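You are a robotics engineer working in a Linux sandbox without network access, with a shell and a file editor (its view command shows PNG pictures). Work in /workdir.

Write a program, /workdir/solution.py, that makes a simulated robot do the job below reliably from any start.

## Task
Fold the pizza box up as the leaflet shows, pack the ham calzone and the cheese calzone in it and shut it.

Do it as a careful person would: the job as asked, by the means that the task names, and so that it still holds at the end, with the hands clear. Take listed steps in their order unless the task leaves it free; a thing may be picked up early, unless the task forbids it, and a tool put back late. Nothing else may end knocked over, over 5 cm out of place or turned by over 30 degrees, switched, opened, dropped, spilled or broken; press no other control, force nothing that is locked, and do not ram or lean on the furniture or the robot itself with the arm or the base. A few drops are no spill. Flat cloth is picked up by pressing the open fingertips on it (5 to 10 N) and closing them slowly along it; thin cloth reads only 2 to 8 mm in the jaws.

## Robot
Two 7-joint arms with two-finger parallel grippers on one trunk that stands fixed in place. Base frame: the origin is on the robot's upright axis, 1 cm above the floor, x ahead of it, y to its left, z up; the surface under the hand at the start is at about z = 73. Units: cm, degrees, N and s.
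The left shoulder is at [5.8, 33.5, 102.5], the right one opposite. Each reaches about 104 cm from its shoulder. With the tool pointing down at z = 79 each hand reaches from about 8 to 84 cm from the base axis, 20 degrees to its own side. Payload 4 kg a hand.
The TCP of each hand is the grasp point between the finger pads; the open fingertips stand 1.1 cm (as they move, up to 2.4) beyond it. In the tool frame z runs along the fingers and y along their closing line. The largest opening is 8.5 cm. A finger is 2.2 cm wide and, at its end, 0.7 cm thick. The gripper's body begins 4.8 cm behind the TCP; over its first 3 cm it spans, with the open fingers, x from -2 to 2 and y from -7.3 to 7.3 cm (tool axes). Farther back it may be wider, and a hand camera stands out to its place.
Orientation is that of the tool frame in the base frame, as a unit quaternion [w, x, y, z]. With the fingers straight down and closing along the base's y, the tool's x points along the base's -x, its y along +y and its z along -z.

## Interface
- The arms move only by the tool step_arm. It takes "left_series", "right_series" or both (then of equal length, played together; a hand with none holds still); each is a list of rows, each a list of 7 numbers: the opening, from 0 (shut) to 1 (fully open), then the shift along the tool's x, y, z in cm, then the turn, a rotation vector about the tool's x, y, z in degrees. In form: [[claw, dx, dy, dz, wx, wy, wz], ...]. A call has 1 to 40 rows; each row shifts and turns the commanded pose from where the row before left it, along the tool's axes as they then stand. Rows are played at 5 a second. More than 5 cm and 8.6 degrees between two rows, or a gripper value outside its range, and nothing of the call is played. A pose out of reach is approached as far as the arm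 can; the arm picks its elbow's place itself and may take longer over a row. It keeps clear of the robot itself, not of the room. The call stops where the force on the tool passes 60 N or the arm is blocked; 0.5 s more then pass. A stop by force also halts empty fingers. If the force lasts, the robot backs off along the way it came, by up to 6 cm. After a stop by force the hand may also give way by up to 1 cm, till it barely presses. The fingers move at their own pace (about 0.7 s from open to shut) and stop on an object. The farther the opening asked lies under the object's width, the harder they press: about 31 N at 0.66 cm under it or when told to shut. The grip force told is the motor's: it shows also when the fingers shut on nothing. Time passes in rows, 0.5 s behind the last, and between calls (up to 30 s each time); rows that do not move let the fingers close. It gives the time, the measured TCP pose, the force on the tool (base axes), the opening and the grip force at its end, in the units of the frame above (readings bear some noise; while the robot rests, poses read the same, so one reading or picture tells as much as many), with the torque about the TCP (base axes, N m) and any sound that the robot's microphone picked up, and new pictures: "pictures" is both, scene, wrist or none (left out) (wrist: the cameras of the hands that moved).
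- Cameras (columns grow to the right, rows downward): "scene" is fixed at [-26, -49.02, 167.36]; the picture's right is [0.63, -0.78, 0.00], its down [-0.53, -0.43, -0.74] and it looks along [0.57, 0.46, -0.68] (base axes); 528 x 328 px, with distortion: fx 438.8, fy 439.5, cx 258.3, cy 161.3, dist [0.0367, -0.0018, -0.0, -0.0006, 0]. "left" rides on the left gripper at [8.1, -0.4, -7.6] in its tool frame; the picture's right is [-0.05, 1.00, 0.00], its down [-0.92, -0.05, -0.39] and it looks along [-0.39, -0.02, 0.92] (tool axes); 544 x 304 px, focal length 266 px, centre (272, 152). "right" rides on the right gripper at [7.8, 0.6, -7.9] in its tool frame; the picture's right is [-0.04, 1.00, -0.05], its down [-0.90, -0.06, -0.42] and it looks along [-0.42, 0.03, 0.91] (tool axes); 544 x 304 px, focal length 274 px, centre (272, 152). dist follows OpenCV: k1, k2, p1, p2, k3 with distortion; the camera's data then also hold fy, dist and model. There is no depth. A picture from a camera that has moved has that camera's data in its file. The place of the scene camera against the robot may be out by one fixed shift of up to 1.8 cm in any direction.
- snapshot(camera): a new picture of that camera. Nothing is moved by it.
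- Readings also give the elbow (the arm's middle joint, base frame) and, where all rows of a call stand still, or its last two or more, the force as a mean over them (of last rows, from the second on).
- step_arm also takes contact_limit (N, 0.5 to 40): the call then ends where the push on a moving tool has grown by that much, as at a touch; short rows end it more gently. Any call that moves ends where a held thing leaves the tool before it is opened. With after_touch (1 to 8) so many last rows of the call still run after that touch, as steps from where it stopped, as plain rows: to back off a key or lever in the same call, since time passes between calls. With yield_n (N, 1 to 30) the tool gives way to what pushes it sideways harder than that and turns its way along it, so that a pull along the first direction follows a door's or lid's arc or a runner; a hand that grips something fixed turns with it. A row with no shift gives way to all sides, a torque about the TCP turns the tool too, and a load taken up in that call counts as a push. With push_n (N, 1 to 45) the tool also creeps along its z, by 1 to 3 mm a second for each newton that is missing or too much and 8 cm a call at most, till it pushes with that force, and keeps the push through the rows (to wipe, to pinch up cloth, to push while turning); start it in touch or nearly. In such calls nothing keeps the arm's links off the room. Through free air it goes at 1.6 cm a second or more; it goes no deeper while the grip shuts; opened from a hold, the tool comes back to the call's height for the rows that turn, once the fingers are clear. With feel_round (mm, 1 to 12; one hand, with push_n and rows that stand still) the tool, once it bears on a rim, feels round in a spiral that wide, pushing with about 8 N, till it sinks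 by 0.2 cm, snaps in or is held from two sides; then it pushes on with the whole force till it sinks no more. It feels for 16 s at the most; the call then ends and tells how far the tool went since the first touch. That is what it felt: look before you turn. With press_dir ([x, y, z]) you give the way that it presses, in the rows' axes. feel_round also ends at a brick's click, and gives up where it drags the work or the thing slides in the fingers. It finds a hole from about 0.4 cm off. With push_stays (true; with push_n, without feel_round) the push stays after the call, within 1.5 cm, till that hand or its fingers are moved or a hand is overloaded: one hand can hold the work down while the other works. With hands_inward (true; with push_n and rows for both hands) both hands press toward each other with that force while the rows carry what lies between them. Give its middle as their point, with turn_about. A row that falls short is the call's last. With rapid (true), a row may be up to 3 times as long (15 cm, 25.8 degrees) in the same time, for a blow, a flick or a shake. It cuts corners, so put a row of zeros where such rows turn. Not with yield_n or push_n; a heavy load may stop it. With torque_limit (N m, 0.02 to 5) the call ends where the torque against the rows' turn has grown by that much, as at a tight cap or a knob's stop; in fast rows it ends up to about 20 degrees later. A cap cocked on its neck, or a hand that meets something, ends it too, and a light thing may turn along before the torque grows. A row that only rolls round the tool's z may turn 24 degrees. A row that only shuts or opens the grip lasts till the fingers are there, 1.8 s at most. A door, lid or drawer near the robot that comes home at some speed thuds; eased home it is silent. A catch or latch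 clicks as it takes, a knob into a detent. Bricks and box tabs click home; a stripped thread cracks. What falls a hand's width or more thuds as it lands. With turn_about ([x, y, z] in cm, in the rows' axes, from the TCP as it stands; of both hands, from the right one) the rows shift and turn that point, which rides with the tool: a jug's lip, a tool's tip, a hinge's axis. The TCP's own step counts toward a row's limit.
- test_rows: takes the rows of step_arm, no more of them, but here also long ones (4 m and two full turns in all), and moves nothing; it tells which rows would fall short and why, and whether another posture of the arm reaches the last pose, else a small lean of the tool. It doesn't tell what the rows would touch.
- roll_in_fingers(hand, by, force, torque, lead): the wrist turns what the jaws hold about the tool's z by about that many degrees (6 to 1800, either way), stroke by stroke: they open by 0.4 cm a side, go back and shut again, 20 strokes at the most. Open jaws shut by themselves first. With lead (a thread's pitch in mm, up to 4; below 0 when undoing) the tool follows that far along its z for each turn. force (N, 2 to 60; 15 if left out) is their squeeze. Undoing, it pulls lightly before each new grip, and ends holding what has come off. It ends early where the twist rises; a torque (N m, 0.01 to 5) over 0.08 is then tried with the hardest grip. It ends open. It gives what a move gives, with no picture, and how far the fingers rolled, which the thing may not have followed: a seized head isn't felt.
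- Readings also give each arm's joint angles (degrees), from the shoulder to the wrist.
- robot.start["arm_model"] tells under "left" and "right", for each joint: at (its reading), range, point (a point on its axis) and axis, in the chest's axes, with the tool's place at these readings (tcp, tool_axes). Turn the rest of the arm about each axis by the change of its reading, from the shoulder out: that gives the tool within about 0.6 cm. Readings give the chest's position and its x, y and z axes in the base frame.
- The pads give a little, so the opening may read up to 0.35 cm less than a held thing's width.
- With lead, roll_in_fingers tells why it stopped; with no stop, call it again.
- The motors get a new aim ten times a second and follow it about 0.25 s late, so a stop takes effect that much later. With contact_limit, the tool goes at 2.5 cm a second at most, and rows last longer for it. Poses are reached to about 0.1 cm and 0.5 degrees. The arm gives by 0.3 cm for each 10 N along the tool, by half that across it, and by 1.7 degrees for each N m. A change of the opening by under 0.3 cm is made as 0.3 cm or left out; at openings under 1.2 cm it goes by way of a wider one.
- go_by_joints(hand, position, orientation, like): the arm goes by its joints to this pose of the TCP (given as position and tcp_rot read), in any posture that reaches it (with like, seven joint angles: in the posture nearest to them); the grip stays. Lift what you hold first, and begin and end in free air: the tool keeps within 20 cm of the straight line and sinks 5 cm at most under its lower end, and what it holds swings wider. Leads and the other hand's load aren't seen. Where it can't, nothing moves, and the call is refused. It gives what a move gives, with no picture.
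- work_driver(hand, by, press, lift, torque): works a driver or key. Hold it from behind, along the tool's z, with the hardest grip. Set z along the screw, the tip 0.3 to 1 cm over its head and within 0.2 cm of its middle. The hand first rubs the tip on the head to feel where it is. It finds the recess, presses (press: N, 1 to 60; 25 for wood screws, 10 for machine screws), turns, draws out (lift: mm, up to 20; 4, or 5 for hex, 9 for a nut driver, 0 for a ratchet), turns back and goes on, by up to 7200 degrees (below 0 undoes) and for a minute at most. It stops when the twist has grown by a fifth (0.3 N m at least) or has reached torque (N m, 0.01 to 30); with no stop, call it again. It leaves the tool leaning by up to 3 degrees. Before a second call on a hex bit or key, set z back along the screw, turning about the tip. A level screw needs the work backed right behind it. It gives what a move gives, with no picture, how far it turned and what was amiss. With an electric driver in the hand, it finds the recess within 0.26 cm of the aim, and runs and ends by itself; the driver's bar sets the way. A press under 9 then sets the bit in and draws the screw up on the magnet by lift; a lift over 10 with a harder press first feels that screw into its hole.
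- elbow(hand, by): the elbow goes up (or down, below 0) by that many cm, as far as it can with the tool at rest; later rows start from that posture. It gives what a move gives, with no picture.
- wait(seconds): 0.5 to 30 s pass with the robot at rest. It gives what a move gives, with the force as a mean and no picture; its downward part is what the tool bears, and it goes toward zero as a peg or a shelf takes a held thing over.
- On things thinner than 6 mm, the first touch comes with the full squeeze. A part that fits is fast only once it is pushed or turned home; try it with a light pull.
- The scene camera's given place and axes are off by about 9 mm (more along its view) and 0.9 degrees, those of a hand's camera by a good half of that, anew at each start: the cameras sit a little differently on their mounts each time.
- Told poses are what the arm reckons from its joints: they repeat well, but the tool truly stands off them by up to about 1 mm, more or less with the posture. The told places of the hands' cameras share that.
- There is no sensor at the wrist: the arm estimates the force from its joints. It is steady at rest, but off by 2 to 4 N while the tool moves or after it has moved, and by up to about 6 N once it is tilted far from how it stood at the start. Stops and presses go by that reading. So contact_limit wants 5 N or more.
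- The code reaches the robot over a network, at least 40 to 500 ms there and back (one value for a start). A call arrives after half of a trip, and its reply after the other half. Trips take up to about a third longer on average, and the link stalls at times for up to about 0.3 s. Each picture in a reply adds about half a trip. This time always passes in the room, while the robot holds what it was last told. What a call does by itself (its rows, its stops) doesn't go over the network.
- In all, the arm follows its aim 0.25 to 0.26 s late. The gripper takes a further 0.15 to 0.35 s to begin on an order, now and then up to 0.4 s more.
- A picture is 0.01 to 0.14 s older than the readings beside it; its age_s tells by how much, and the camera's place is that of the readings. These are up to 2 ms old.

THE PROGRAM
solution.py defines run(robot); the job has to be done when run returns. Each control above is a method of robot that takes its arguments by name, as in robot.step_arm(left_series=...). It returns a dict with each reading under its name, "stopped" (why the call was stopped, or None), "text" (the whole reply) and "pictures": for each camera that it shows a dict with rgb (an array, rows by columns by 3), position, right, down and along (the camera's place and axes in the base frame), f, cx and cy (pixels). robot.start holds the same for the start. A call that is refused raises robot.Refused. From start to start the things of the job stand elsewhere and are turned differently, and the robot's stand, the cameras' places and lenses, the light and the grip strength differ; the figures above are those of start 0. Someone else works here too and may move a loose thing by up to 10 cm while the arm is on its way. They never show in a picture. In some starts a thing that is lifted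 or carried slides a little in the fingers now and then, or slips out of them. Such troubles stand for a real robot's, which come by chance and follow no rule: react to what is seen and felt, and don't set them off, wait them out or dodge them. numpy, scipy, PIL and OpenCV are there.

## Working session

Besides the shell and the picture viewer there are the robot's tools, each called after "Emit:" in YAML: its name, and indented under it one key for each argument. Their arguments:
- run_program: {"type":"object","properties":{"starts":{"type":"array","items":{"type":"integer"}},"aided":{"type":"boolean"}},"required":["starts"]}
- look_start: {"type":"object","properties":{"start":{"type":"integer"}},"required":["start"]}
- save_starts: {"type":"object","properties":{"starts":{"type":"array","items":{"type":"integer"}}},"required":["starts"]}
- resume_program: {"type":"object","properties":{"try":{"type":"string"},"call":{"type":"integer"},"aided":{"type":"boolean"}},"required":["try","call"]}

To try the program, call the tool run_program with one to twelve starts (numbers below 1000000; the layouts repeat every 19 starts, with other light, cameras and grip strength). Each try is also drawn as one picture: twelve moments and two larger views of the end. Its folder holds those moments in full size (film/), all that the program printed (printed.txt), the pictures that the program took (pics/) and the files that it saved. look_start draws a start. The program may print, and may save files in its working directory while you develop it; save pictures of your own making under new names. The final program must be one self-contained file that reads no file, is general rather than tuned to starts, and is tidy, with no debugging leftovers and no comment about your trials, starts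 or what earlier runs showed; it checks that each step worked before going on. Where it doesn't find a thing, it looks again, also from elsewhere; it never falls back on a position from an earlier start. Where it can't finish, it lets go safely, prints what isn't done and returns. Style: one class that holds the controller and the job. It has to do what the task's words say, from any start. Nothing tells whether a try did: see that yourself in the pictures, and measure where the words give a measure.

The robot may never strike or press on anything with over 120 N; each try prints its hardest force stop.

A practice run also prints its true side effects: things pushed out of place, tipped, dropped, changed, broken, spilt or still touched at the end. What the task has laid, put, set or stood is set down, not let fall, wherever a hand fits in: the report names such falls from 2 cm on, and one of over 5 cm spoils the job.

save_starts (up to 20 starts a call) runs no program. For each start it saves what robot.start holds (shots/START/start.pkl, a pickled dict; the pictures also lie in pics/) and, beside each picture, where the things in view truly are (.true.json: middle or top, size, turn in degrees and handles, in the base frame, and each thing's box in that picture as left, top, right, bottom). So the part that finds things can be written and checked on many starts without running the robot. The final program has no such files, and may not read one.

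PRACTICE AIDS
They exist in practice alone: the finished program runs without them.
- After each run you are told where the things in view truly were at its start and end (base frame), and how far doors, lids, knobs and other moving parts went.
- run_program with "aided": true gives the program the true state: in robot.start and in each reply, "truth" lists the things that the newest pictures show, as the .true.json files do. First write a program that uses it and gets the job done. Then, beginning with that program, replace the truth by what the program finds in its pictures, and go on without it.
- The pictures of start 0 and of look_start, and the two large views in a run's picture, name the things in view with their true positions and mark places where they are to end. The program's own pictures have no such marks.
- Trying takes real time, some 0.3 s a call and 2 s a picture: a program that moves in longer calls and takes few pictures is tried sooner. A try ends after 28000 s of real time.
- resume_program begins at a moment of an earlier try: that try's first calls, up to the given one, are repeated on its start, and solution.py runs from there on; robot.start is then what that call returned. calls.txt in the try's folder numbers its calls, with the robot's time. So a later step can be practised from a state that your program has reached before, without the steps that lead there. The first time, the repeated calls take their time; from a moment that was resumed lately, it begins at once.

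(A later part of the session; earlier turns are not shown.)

View /workdir/v/a.png

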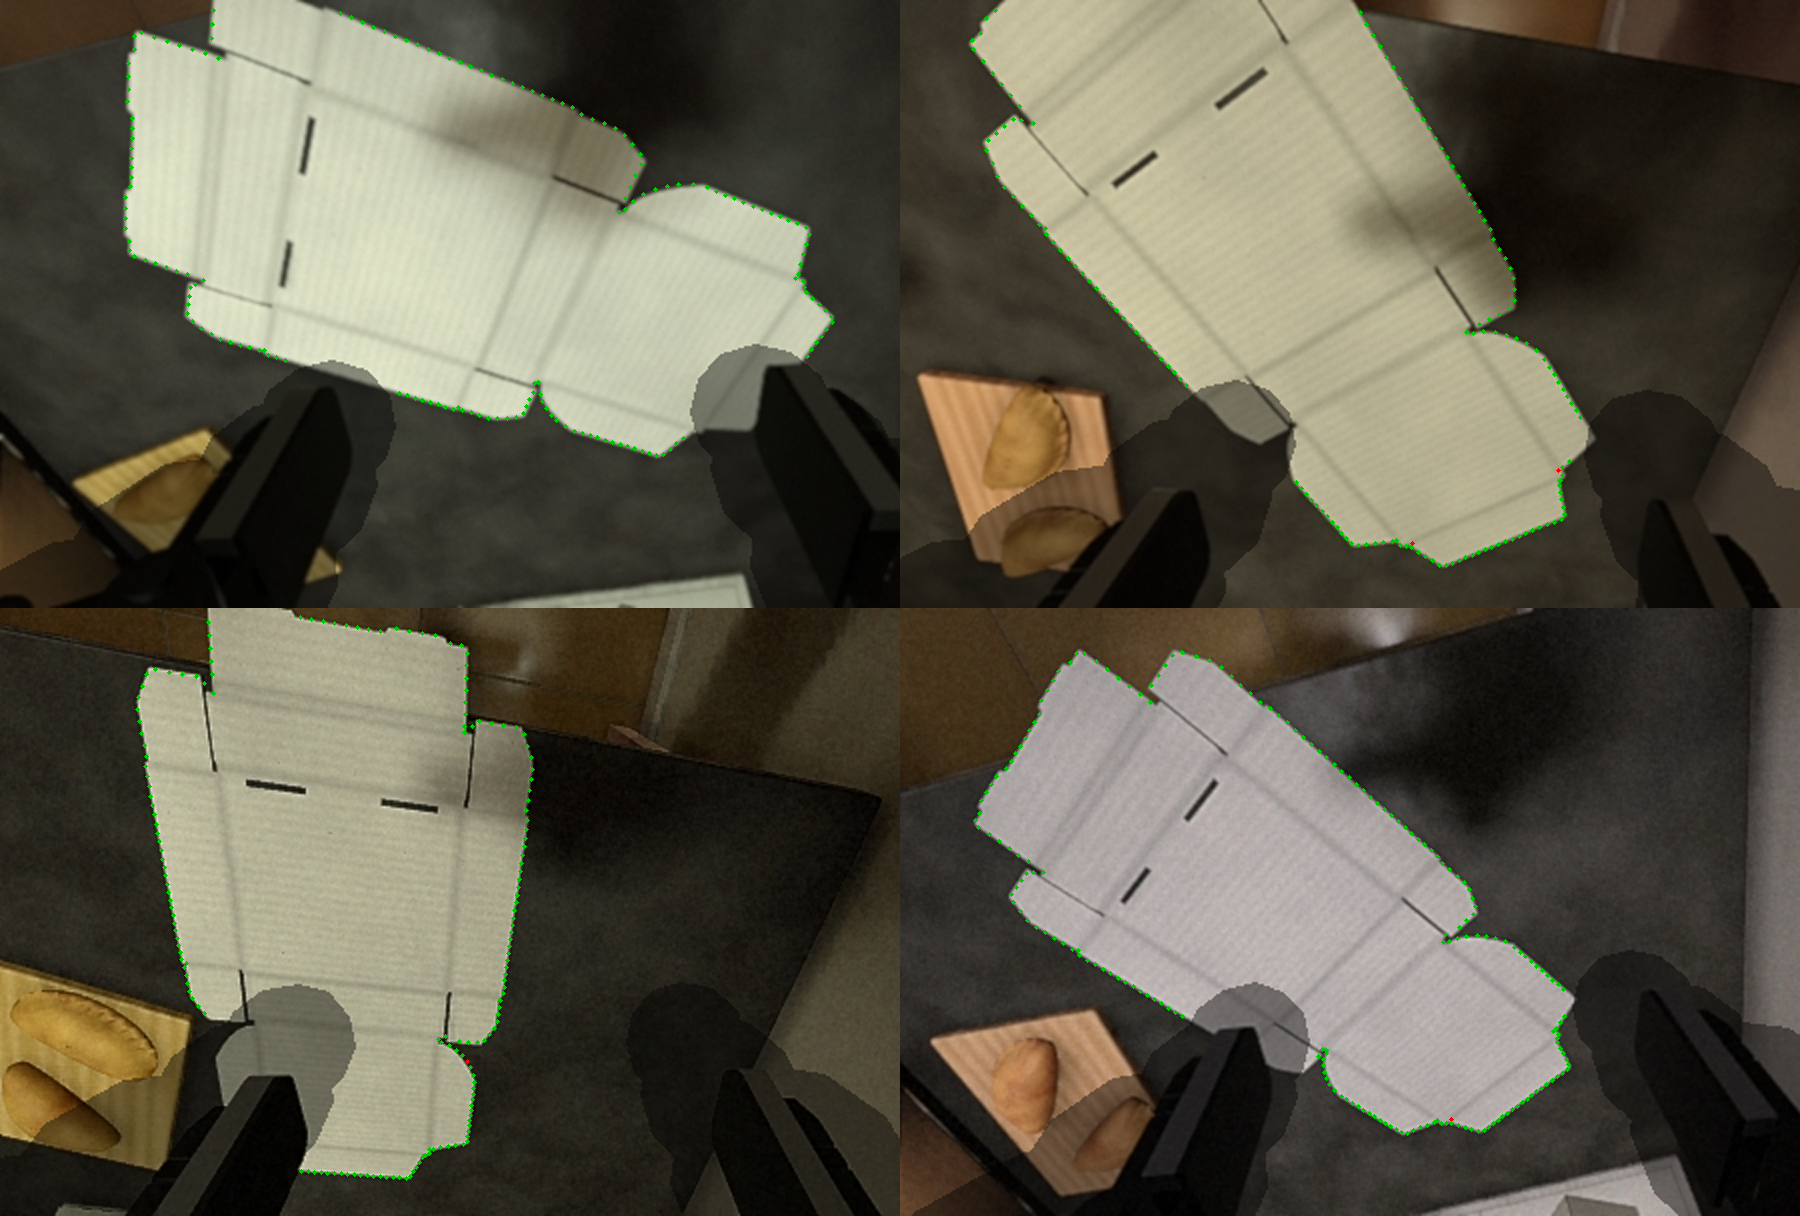

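```bash
cd /workdir && wc -l src/*.py dev/*.py && cat src/00_head.py src/10_init.py src/20_motion.py
```

```text
    86 src/00_head.py
    18 src/10_init.py
   261 src/20_motion.py
   126 src/30_box.py
   212 src/40_fold.py
   158 src/50_see.py
    27 dev/base0.py
   165 dev/base1.py
    18 dev/cal.py
    28 dev/cal2.py
   861 dev/core.py
    69 dev/dbg.py
    28 dev/feas.py
    32 dev/kin.py
     9 dev/mk.py
    11 dev/mont.py
    15 dev/pack_aided.py
    30 dev/tr.py
    17 dev/vis.py
  2171 total
"""Folds a pizza box from its blank, packs two calzones in it and shuts it.

One hand pins the card to the table while the other raises a panel by its edge and
bends it well past upright, so that it stays up after springing back.

Units are cm, degrees and N. The box frame has its origin on the table under the middle
of the box's floor, y toward the lid, x to the right and z up.
"""
from itertools import product
from types import SimpleNamespace

import cv2
import numpy as np
from scipy.ndimage import map_coordinates
from scipy.optimize import least_squares
from scipy.spatial.transform import Rotation

X, Y, Z = np.eye(3)
HANDS = ("left", "right")
OTHER = {"left": "right", "right": "left"}

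# The arms: link lengths, joint senses and the joint angles that a plan may use.
UPPER_ARM, FOREARM, WRIST_TO_TCP = 42.08, 31.43, 30.95
JOINT_SENSE = {"left": np.array([-1, 1, 1, 1, 1, 1, 1]), "right": np.array([1, 1, -1, 1, -1, 1, -1])}
JOINT_LIMIT = np.array([160, 118, 160, 139, 160, 110, 163])
ARM_STIFFNESS = 15
SWIVELS = np.array([-45, -30, -15, 0, 15, 30, 45])

# The gripper: its stroke, the end face of the shut fingers and balls (x, y, z, radius) that cover it.
JAW_STROKE, FINGER_WIDTH, FINGER_THICKNESS, TIP = 8.5, 2.2, 0.68, 2.4
HAND_BALLS = np.array([
    (0, 0, 1.3, 1.3), (0, 0, -1, 1.7), (0, 1.5, -3.5, 2), (0, -1.5, -3.5, 2), (0, 4.1, -7, 2.4), (0, -4.1, -7, 2.4),
    (0, 0, -8, 3.8), (0, 0, -11.5, 4), (0, 0, -16, 4.6), (0, 0, -21, 4.6), (8, 0, -9, 2.7), (-4, 0, -11, 2.5),
    (5.5, 2.5, -15.5, 2.7), (5.5, -2.5, -15.5, 2.7), (0, 0, -26, 4.7), (0, 0, -31, 5.2)])
RADII = np.r_[HAND_BALLS[:, 3], 4.5, 4.5, 4.5, 4.8, 6, 5.3, 5.3, 5.5]
WRIST_BALL = 14

# The blank: half the floor's width, panel lengths and where the lid's creases lie.
CARD = 0.3
HALF, WALL, WALL_TOP, INNER_WALL = 7.65, 4.3, 0.7, 4.0
EAR_CREASE, FRONT_EAR, BACK_EAR = 7.33, 5.4, 4.86
LID_HALF, LID_END, WING, FLAP = 7.2, 26.26, 3.4, 3.4
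LID = LID_END - HALF - WALL


def cos(angle):
    return np.cos(np.radians(angle))


def sin(angle):
    return np.sin(np.radians(angle))


def norm(vectors):
    return np.linalg.norm(vectors, axis=-1)


def unit(vectors):
    return vectors / np.maximum(norm(vectors), 1e-9)[..., None]


def turn(axis, angles):
    """Rotation matrices about an axis."""
    vectors = np.radians(angles)[..., None] * np.asarray(axis, float)
    return Rotation.from_rotvec(vectors.reshape(-1, 3)).as_matrix().reshape(vectors.shape + (3,))


def attitude(heading, lean=0, toward=0):
    """Tool axes with the fingers down, the camera on the side of `heading` and the wrist leaning `toward`."""
    return turn([-sin(toward), cos(toward), 0], lean) @ turn(Z, heading) @ np.diag([1.0, -1, -1])


def face_normal(outline):
    return unit(np.cross(outline, np.roll(outline, -1, 0)).sum(0))


def along_line(corners, spacing):
    """Evenly spaced points on a chain of straight lines."""
    corners = np.asarray(corners, float)
    parts = [np.linspace(a, b, int(norm(b - a) / spacing) + 1, endpoint=False) for a, b in zip(corners, corners[1:])]
    return np.vstack(parts + [corners[-1:]])


class PizzaBoxPacker:
    """The controller and the job. A step that cannot be done raises RuntimeError."""

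    def __init__(self, robot):
        self.robot = robot
        self.reading = robot.start
        chest = np.array(robot.start["chest position"])
        self.shoulder = {"left": chest + (6, 33, 0), "right": chest + (6, -33, 0)}
        self.aim = {hand: self.pose(hand) for hand in HANDS}
        self.opening = {hand: min(robot.start[hand + "_width"], JAW_STROKE) for hand in HANDS}
        self.pinning, self.relief = None, Z * 3
        self.table = 74.0
        self.box = np.zeros(3)
        self.obstacles = {}
        self.folds = dict.fromkeys(["side-1", "side1", "ear-1-1", "ear1-1", "ear-11", "ear11", "front", "top", "inner",
                                    "wing-1", "wing1", "flap", "back", "lid"], 0.0)

        self.locked = ()
        self.mounts = {camera: np.zeros(6) for camera in ("scene", *HANDS)}
        points, _, out, _ = self.rims(self.folds)
        self.cut = np.isinf(self.first_hit(self.panels(self.folds).values(), Z * 99, points + 0.05 * out))
    # ---- Moving the hands ----

    def pose(self, hand):
        w, x, y, z = self.reading[hand + "_tcp_rot"]
        return np.array(self.reading[hand + "_position"], float), Rotation.from_quat([x, y, z, w]).as_matrix()

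    def force(self, hand):
        return np.array(self.reading[hand + "_wrist_force"], float)

    def rows(self, hand, poses, pace):
        """Rows that lead in straight lines through poses (place, axes and maybe opening), at most `pace` cm each."""
        rows = []
        for goal, goal_axes, *opening in poses:
            (place, axes), width = self.aim[hand], self.opening[hand]
            widen = opening[0] - width if opening else 0
            spin = Rotation.from_matrix(axes.T @ goal_axes).as_rotvec(degrees=True)
            count = int(np.ceil(max(1, norm(goal - place) / pace, abs(widen) / pace, norm(spin) / 8)))
            for step in range(count):
                shift = (axes @ turn(spin, step / count)).T @ (goal - place)
                claw = np.clip((width + widen * (step + 1) / count) / JAW_STROKE, 0, 1)
                rows.append([claw, *(shift / count), *(spin / count)])
            self.aim[hand], self.opening[hand] = (goal, goal_axes), width + widen
        return np.array(rows).tolist()

    def glide(self, hand, poses=(), pace=3.0, rest=0, **options):
        """Moves through the poses and rests for some rows. Returns False where a touch or a slip ended the move."""
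        if len(poses):
            balls = self.balls_along(hand, [self.pose(hand), *poses])
            for gaps in self.gap(balls, self.balls_now(OTHER[hand]), RADII), self.room_gap(balls):
                if gaps.min() < min(gaps[0] - 0.3, -0.7):
                    raise RuntimeError(f"the {hand} arm has no room for its move")
        rows = self.rows(hand, poses, pace)
        return self.play({hand: rows + self.rows(hand, [self.aim[hand]] * rest, pace)}, **options)

    def glide_both(self, ways, rest=0, **options):
        """Moves both hands in step through their poses, one row for each pose."""
        return self.play({hand: self.rows(hand, way + way[-1:] * rest, 5) for hand, way in ways.items()}, **options)

    def play(self, rows, **options):
        for first in range(0, max(map(len, rows.values())), 40):
            series = {hand + "_series": rows[hand][first:first + 40] for hand in rows}
            self.reading = self.robot.step_arm(**series, **options)
            stop = self.reading["stopped"] or next((key for key in self.reading if "out of reach" in key), None)
            if stop:
                self.aim = {each: self.pose(each) for each in HANDS}
                if "as much as was asked" in stop or "left the tool" in stop:
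                    return False
                raise RuntimeError(stop)
        return True

    def set_jaws(self, hand, width):
        if abs(width - self.opening[hand]) > 0.05:
            self.opening[hand] = float(np.clip(width, 0, JAW_STROKE))
            self.glide(hand, rest=2)

    def pin(self, hand, pose, force=38):
        """Comes down on the card at this pose and keeps pressing it straight on the table."""
        place, axes = pose
        press = dict(push_n=force, push_stays=True, press_dir=(axes.T @ -Z).tolist())
        self.glide(hand, [(place + Z * 0.8, axes)])
        self.glide(hand, rest=6, **press)
        for _ in range(3):
            sideways = self.force(hand) * (1, 1, 0)
            if norm(sideways) > 6 or self.force(hand)[2] < 0.9 * force:
                self.glide(hand, [(self.aim[hand][0] + sideways / ARM_STIFFNESS, axes)], pace=0.4, rest=2, **press)
        self.relief = (place - self.aim[hand][0]) * (1, 1, 0) + Z * force / ARM_STIFFNESS
        self.aim[hand] = self.pose(hand)
        self.pinning = hand
        if self.force(hand)[2] < force / 2:
            raise RuntimeError("the holding hand does not bear on the box")

    def unpin(self):
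        """Takes the holding hand's push back the way it was built up, so that the box is not dragged."""
        hand, self.pinning = self.pinning, None
        if hand:
            place, axes = self.aim[hand] = self.pose(hand)
            self.glide(hand, [(place + self.relief, axes), (place + self.relief + Z, axes)], pace=0.8)
            self.aim[hand] = self.pose(hand)

    def rise(self, hand, height=8):
        """Lifts the fingertips straight up to this height over the table, once the other arm has made way."""
        place, axes = self.pose(hand)
        missing = self.table + height - (place + TIP * axes[:, 2])[2]
        if missing > 1.2:
            way = [(place + Z * part, axes) for part in np.linspace(0, missing, 3)]
            self.stand_aside(OTHER[hand], self.balls_along(hand, way[1:]), 0)
            self.glide(hand, way[-1:])

    # ---- The arms' postures and what they may hit ----

    def solve_arm(self, hand, places, axes, swivels):
        """Joint angles and elbows for tool poses, with the elbow swung to the left by `swivels`."""
        shoulder = self.shoulder[hand]
        reach = places - WRIST_TO_TCP * axes[..., 2] - shoulder
        span, ahead = norm(reach)[..., None], unit(reach)
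        up = unit(Z - ahead * ahead[..., 2:])
        foot = np.minimum((UPPER_ARM ** 2 - FOREARM ** 2 + span ** 2) / (2 * span), UPPER_ARM - 1e-3)
        aside = up * cos(swivels)[..., None] + np.cross(up, ahead) * sin(swivels)[..., None]
        upper = foot * ahead + np.sqrt(UPPER_ARM ** 2 - foot ** 2) * aside
        u, f = unit(upper), unit(reach - upper)
        hinge = unit(np.cross(u, f))
        wrist = np.stack([np.cross(hinge, f), hinge, f], -2) @ axes
        joints = np.degrees(np.stack([
            np.arctan2(u[..., 1], u[..., 0]), np.arccos(u[..., 2]),
            np.arctan2(hinge[..., 2], -np.cross(hinge, u)[..., 2]), np.arccos(np.clip((u * f).sum(-1), -1, 1)),
            np.arctan2(wrist[..., 1, 2], wrist[..., 0, 2]), np.arccos(np.clip(wrist[..., 2, 2], -1, 1)),
            np.arctan2(-wrist[..., 2, 1], wrist[..., 2, 0])], -1))
        flipped = joints * [1, 1, 1, 1, 1, -1, 1] + [0, 0, 0, 0, 180, 0, 180]
        joints = np.where(abs(joints[..., 4:5]) > 100, flipped, joints)
        return (joints * JOINT_SENSE[hand] + 180) % 360 - 180, shoulder + upper

    def place_arm(self, hand, joints):
        """Tool poses and elbows for joint angles."""
        q = np.moveaxis(joints * JOINT_SENSE[hand], -1, 0)
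        upper = turn(Z, q[0]) @ turn(Y, q[1]) @ turn(Z, q[2])
        fore = upper @ turn(Y, q[3])
        axes = fore @ turn(Z, q[4]) @ turn(Y, q[5]) @ turn(Z, q[6] + 180)
        elbows = self.shoulder[hand] + UPPER_ARM * upper[..., 2]
        return elbows + FOREARM * fore[..., 2] + WRIST_TO_TCP * axes[..., 2], axes, elbows

    def posture(self, hand):
        """The model's joint angles and swivel that match the readings."""
        swivels = np.arange(-100.0, 101)
        joints, elbows = self.solve_arm(hand, *self.pose(hand), swivels)
        best = norm(elbows - self.reading[hand + "_elbow"]).argmin()
        read = np.array(self.reading[hand + "_joint angles"])
        twins = np.array([joints[best], joints[best] * [1, 1, 1, 1, 1, -1, 1] + [0, 0, 0, 0, 180, 0, 180]])
        offsets = (twins - read + 180) % 360 - 180
        return read + offsets[norm(offsets).argmin()], swivels[best]

    def balls(self, hand, places, axes, elbows):
        """Centres of the balls that cover the hand and the arm."""
        gripper = places[..., None, :] + HAND_BALLS[:, :3] @ np.swapaxes(axes, -1, -2)
        wrists, elbows = (places - WRIST_TO_TCP * axes[..., 2])[..., None, :], elbows[..., None, :]
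        fore = wrists + (elbows - wrists) * np.linspace(0.2, 1, 5)[:, None]
        upper = elbows + (self.shoulder[hand] - elbows) * np.linspace(0.2, 0.6, 3)[:, None]
        return np.concatenate([np.broadcast_to(gripper, fore.shape[:-2] + gripper.shape[-2:]), fore, upper], -2)

    def balls_now(self, hand):
        return self.balls(hand, *self.pose(hand), np.array(self.reading[hand + "_elbow"]))

    def balls_along(self, hand, poses):
        places, axes = np.array([pose[0] for pose in poses]), np.array([pose[1] for pose in poses])
        return self.balls(hand, places, axes, self.solve_arm(hand, places, axes, self.posture(hand)[1])[1])

    @staticmethod
    def gap(balls, others, other_radii, first=0):
        """Least distance from each set of an arm's balls (from the `first` on) to some other balls."""
        radii, balls = RADII[first:balls.shape[-2]], balls[..., first:, :]
        squares = (balls ** 2).sum(-1)[..., None] + (others ** 2).sum(-1) - 2 * balls @ others.T
        return ((np.sqrt(np.maximum(squares, 0)) - other_radii).min(-1, initial=99) - radii).min(-1)

    def room_gap(self, balls):
        """Least distance from each set of balls to the room, whose obstacles are bounded by planes."""
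        gaps = np.full(balls.shape[:-1], 99.0)
        gaps[..., 4:] = balls[..., 4:, 2] - self.table
        for planes in self.obstacles.values():
            gaps = np.minimum(gaps, (balls @ planes[:, :3].T - planes[:, 3]).max(-1))
        return (gaps - RADII).min(-1)

    def postures(self, hand, places, axes, costs):
        """The usable postures for candidate strokes (n, key poses, ...), cheapest first."""
        index, swivels = np.repeat(np.arange(len(places)), len(SWIVELS)), np.tile(SWIVELS, len(places))
        joints, elbows = self.solve_arm(hand, places[index], axes[index], swivels[:, None])
        slack = np.minimum((JOINT_LIMIT - abs(joints)).min((1, 2)), joints[..., 3].min(1) - 24)
        keep = (slack > 0) & (np.ptp(joints, axis=1).max(1) < 90)
        index, swivels, joints, elbows, slack = index[keep], swivels[keep], joints[keep], elbows[keep], slack[keep]
        balls = self.balls(hand, places[index], axes[index], elbows)
        gaps = self.room_gap(balls).min(1)
        costs = (np.asarray(costs)[index] + (swivels / 45) ** 2 + np.maximum(0, 1 - slack / 15)
                 + np.maximum(0, 2 - gaps / 2) + np.maximum(0, 2 - abs(joints[..., 5]).min(1) / 10)
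                 + abs(joints[:, 0] - self.reading[hand + "_joint angles"]).max(1) / 150)
        order = [i for i in costs.argsort() if gaps[i] > 0.5]
        return SimpleNamespace(index=index[order], swivels=swivels[order], balls=balls[order], costs=costs[order])

    def routes(self, hand, pose, swivel):
        """Yields chains of joint angles that lead to a pose without touching anything, shortest first."""
        start, start_swivel = self.posture(hand)
        goal = self.solve_arm(hand, *pose, np.array(swivel))[0]
        others, card = self.balls_now(OTHER[hand]), self.to_base(self.card_points(self.folds))

        def gaps(joints):
            balls = self.balls(hand, *self.place_arm(hand, joints))
            return np.stack([self.room_gap(balls) - 1.5, self.gap(balls, others, RADII) - 1.5,
                             self.gap(balls, card, 1.0), balls[..., 0, 2] - self.table - 5,
                             (JOINT_LIMIT + 5 - abs(joints)).min(-1), joints[..., 3] - 15], -1)

        def lifted(joints, end, end_swivel):
            place, axes = end
            home = unit((self.shoulder[hand] - place) * (1, 1, 0))
            shifts = np.array([Z * rise + home * back for rise, back in product((0, 5, 12, 20), (0, 7, 16))])
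            vias = self.solve_arm(hand, place + shifts, axes, np.array(end_swivel))[0]
            return np.vstack([joints, vias[1:]])

        def clear(a, b):
            key = a.tobytes() + b.tobytes()
            if key not in known:
                known[key] = (gaps(np.linspace(a, b, int(abs(b - a).max() / 2) + 3)) > least).all()
            return known[key]

        known, (at_start, at_goal) = {}, gaps(np.array([start, goal]))
        least = np.minimum(np.minimum(at_start, np.maximum(at_goal, -1.2)) - 0.3, 0)
        chains = []
        for out, back in product(lifted(start, self.pose(hand), start_swivel), lifted(goal, pose, swivel)):
            for middle in (out, np.r_[out[:6], back[6]], np.r_[back[:6], out[6]]):
                chain = np.array([start, out, middle, back, goal])
                chains.append(chain[np.r_[True, np.diff(chain, axis=0).any(1)]])
        chains.sort(key=lambda chain: (abs(np.diff(chain, axis=0)).max(1) + 20).sum())
        return (chain[1:] for chain in chains if all(map(clear, chain, chain[1:])))

    def try_travel(self, hand, pose, swivel):
        """Takes the hand through free air to a pose. Returns whether there was a way."""
        chain = next(self.routes(hand, pose, swivel), None)
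        for joints in () if chain is None else chain:
            self.swing(hand, joints)
        return chain is not None

    def swing(self, hand, joints):
        """Goes straight to these joint angles, or else leads the tool along the same way by rows."""
        places, turns, _ = self.place_arm(hand, np.linspace(self.posture(hand)[0], joints, 9)[1:])
        try:
            self.reading = self.robot.go_by_joints(
                hand=hand, position=places[-1].tolist(), like=joints.tolist(),
                orientation=np.roll(Rotation.from_matrix(turns[-1]).as_quat(), 1).tolist())
        except self.robot.Refused:
            self.glide(hand, list(zip(places, turns)))
        self.aim[hand] = places[-1], turns[-1]
        if self.reading["stopped"]:
            self.aim = {each: self.pose(each) for each in HANDS}
            raise RuntimeError(f"the {hand} arm was stopped on its way")

    def stand_aside(self, hand, keep_clear, margin):
        """Parks the hand at least `margin` away from the other arm's balls in all postures of `keep_clear`."""
        others, radii = keep_clear.reshape(-1, 3), np.tile(RADII, len(keep_clear))
        if self.gap(self.balls_now(hand), others, radii) > margin:
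            return
        place, axes = self.pose(hand)
        heading = np.degrees(np.arctan2(axes[1, 0], axes[0, 0]))
        spots = [(self.shoulder[hand] * (1, 1, 0) + (x, y, self.table + z), attitude(angle)) for x, y, z, angle in
                 product(range(24, 60, 8), range(-32, 33, 8), (14, 24, 36), (heading, -60, 0, 60))]
        places, turns = (np.array(part)[:, None] for part in zip(*spots))
        found = self.postures(hand, places, turns, norm(places[:, 0] - place) / 15)
        free = np.minimum(self.gap(found.balls[:, 0], others, radii) - margin,
                          self.gap(found.balls[:, 0], self.balls_now(OTHER[hand]), RADII)) > 2
        for i in np.flatnonzero(free)[:25]:
            if self.try_travel(hand, spots[found.index[i]], found.swivels[i]):
                return
        raise RuntimeError(f"the {hand} hand finds no room to stand aside")

    def travel(self, hand, pose, swivel, stroke_balls):
        """Takes the hand to the pose where a stroke begins; the other hand makes way unless it is pinning."""
        if self.pinning is None:
            self.stand_aside(OTHER[hand], stroke_balls, 1.5)
        if self.try_travel(hand, pose, swivel):
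            return
        if self.pinning is None:
            self.stand_aside(OTHER[hand], np.vstack([stroke_balls, [self.balls_now(hand)]]), 9)
            if self.try_travel(hand, pose, swivel):
                return
        raise RuntimeError(f"the {hand} hand finds no free way")
```

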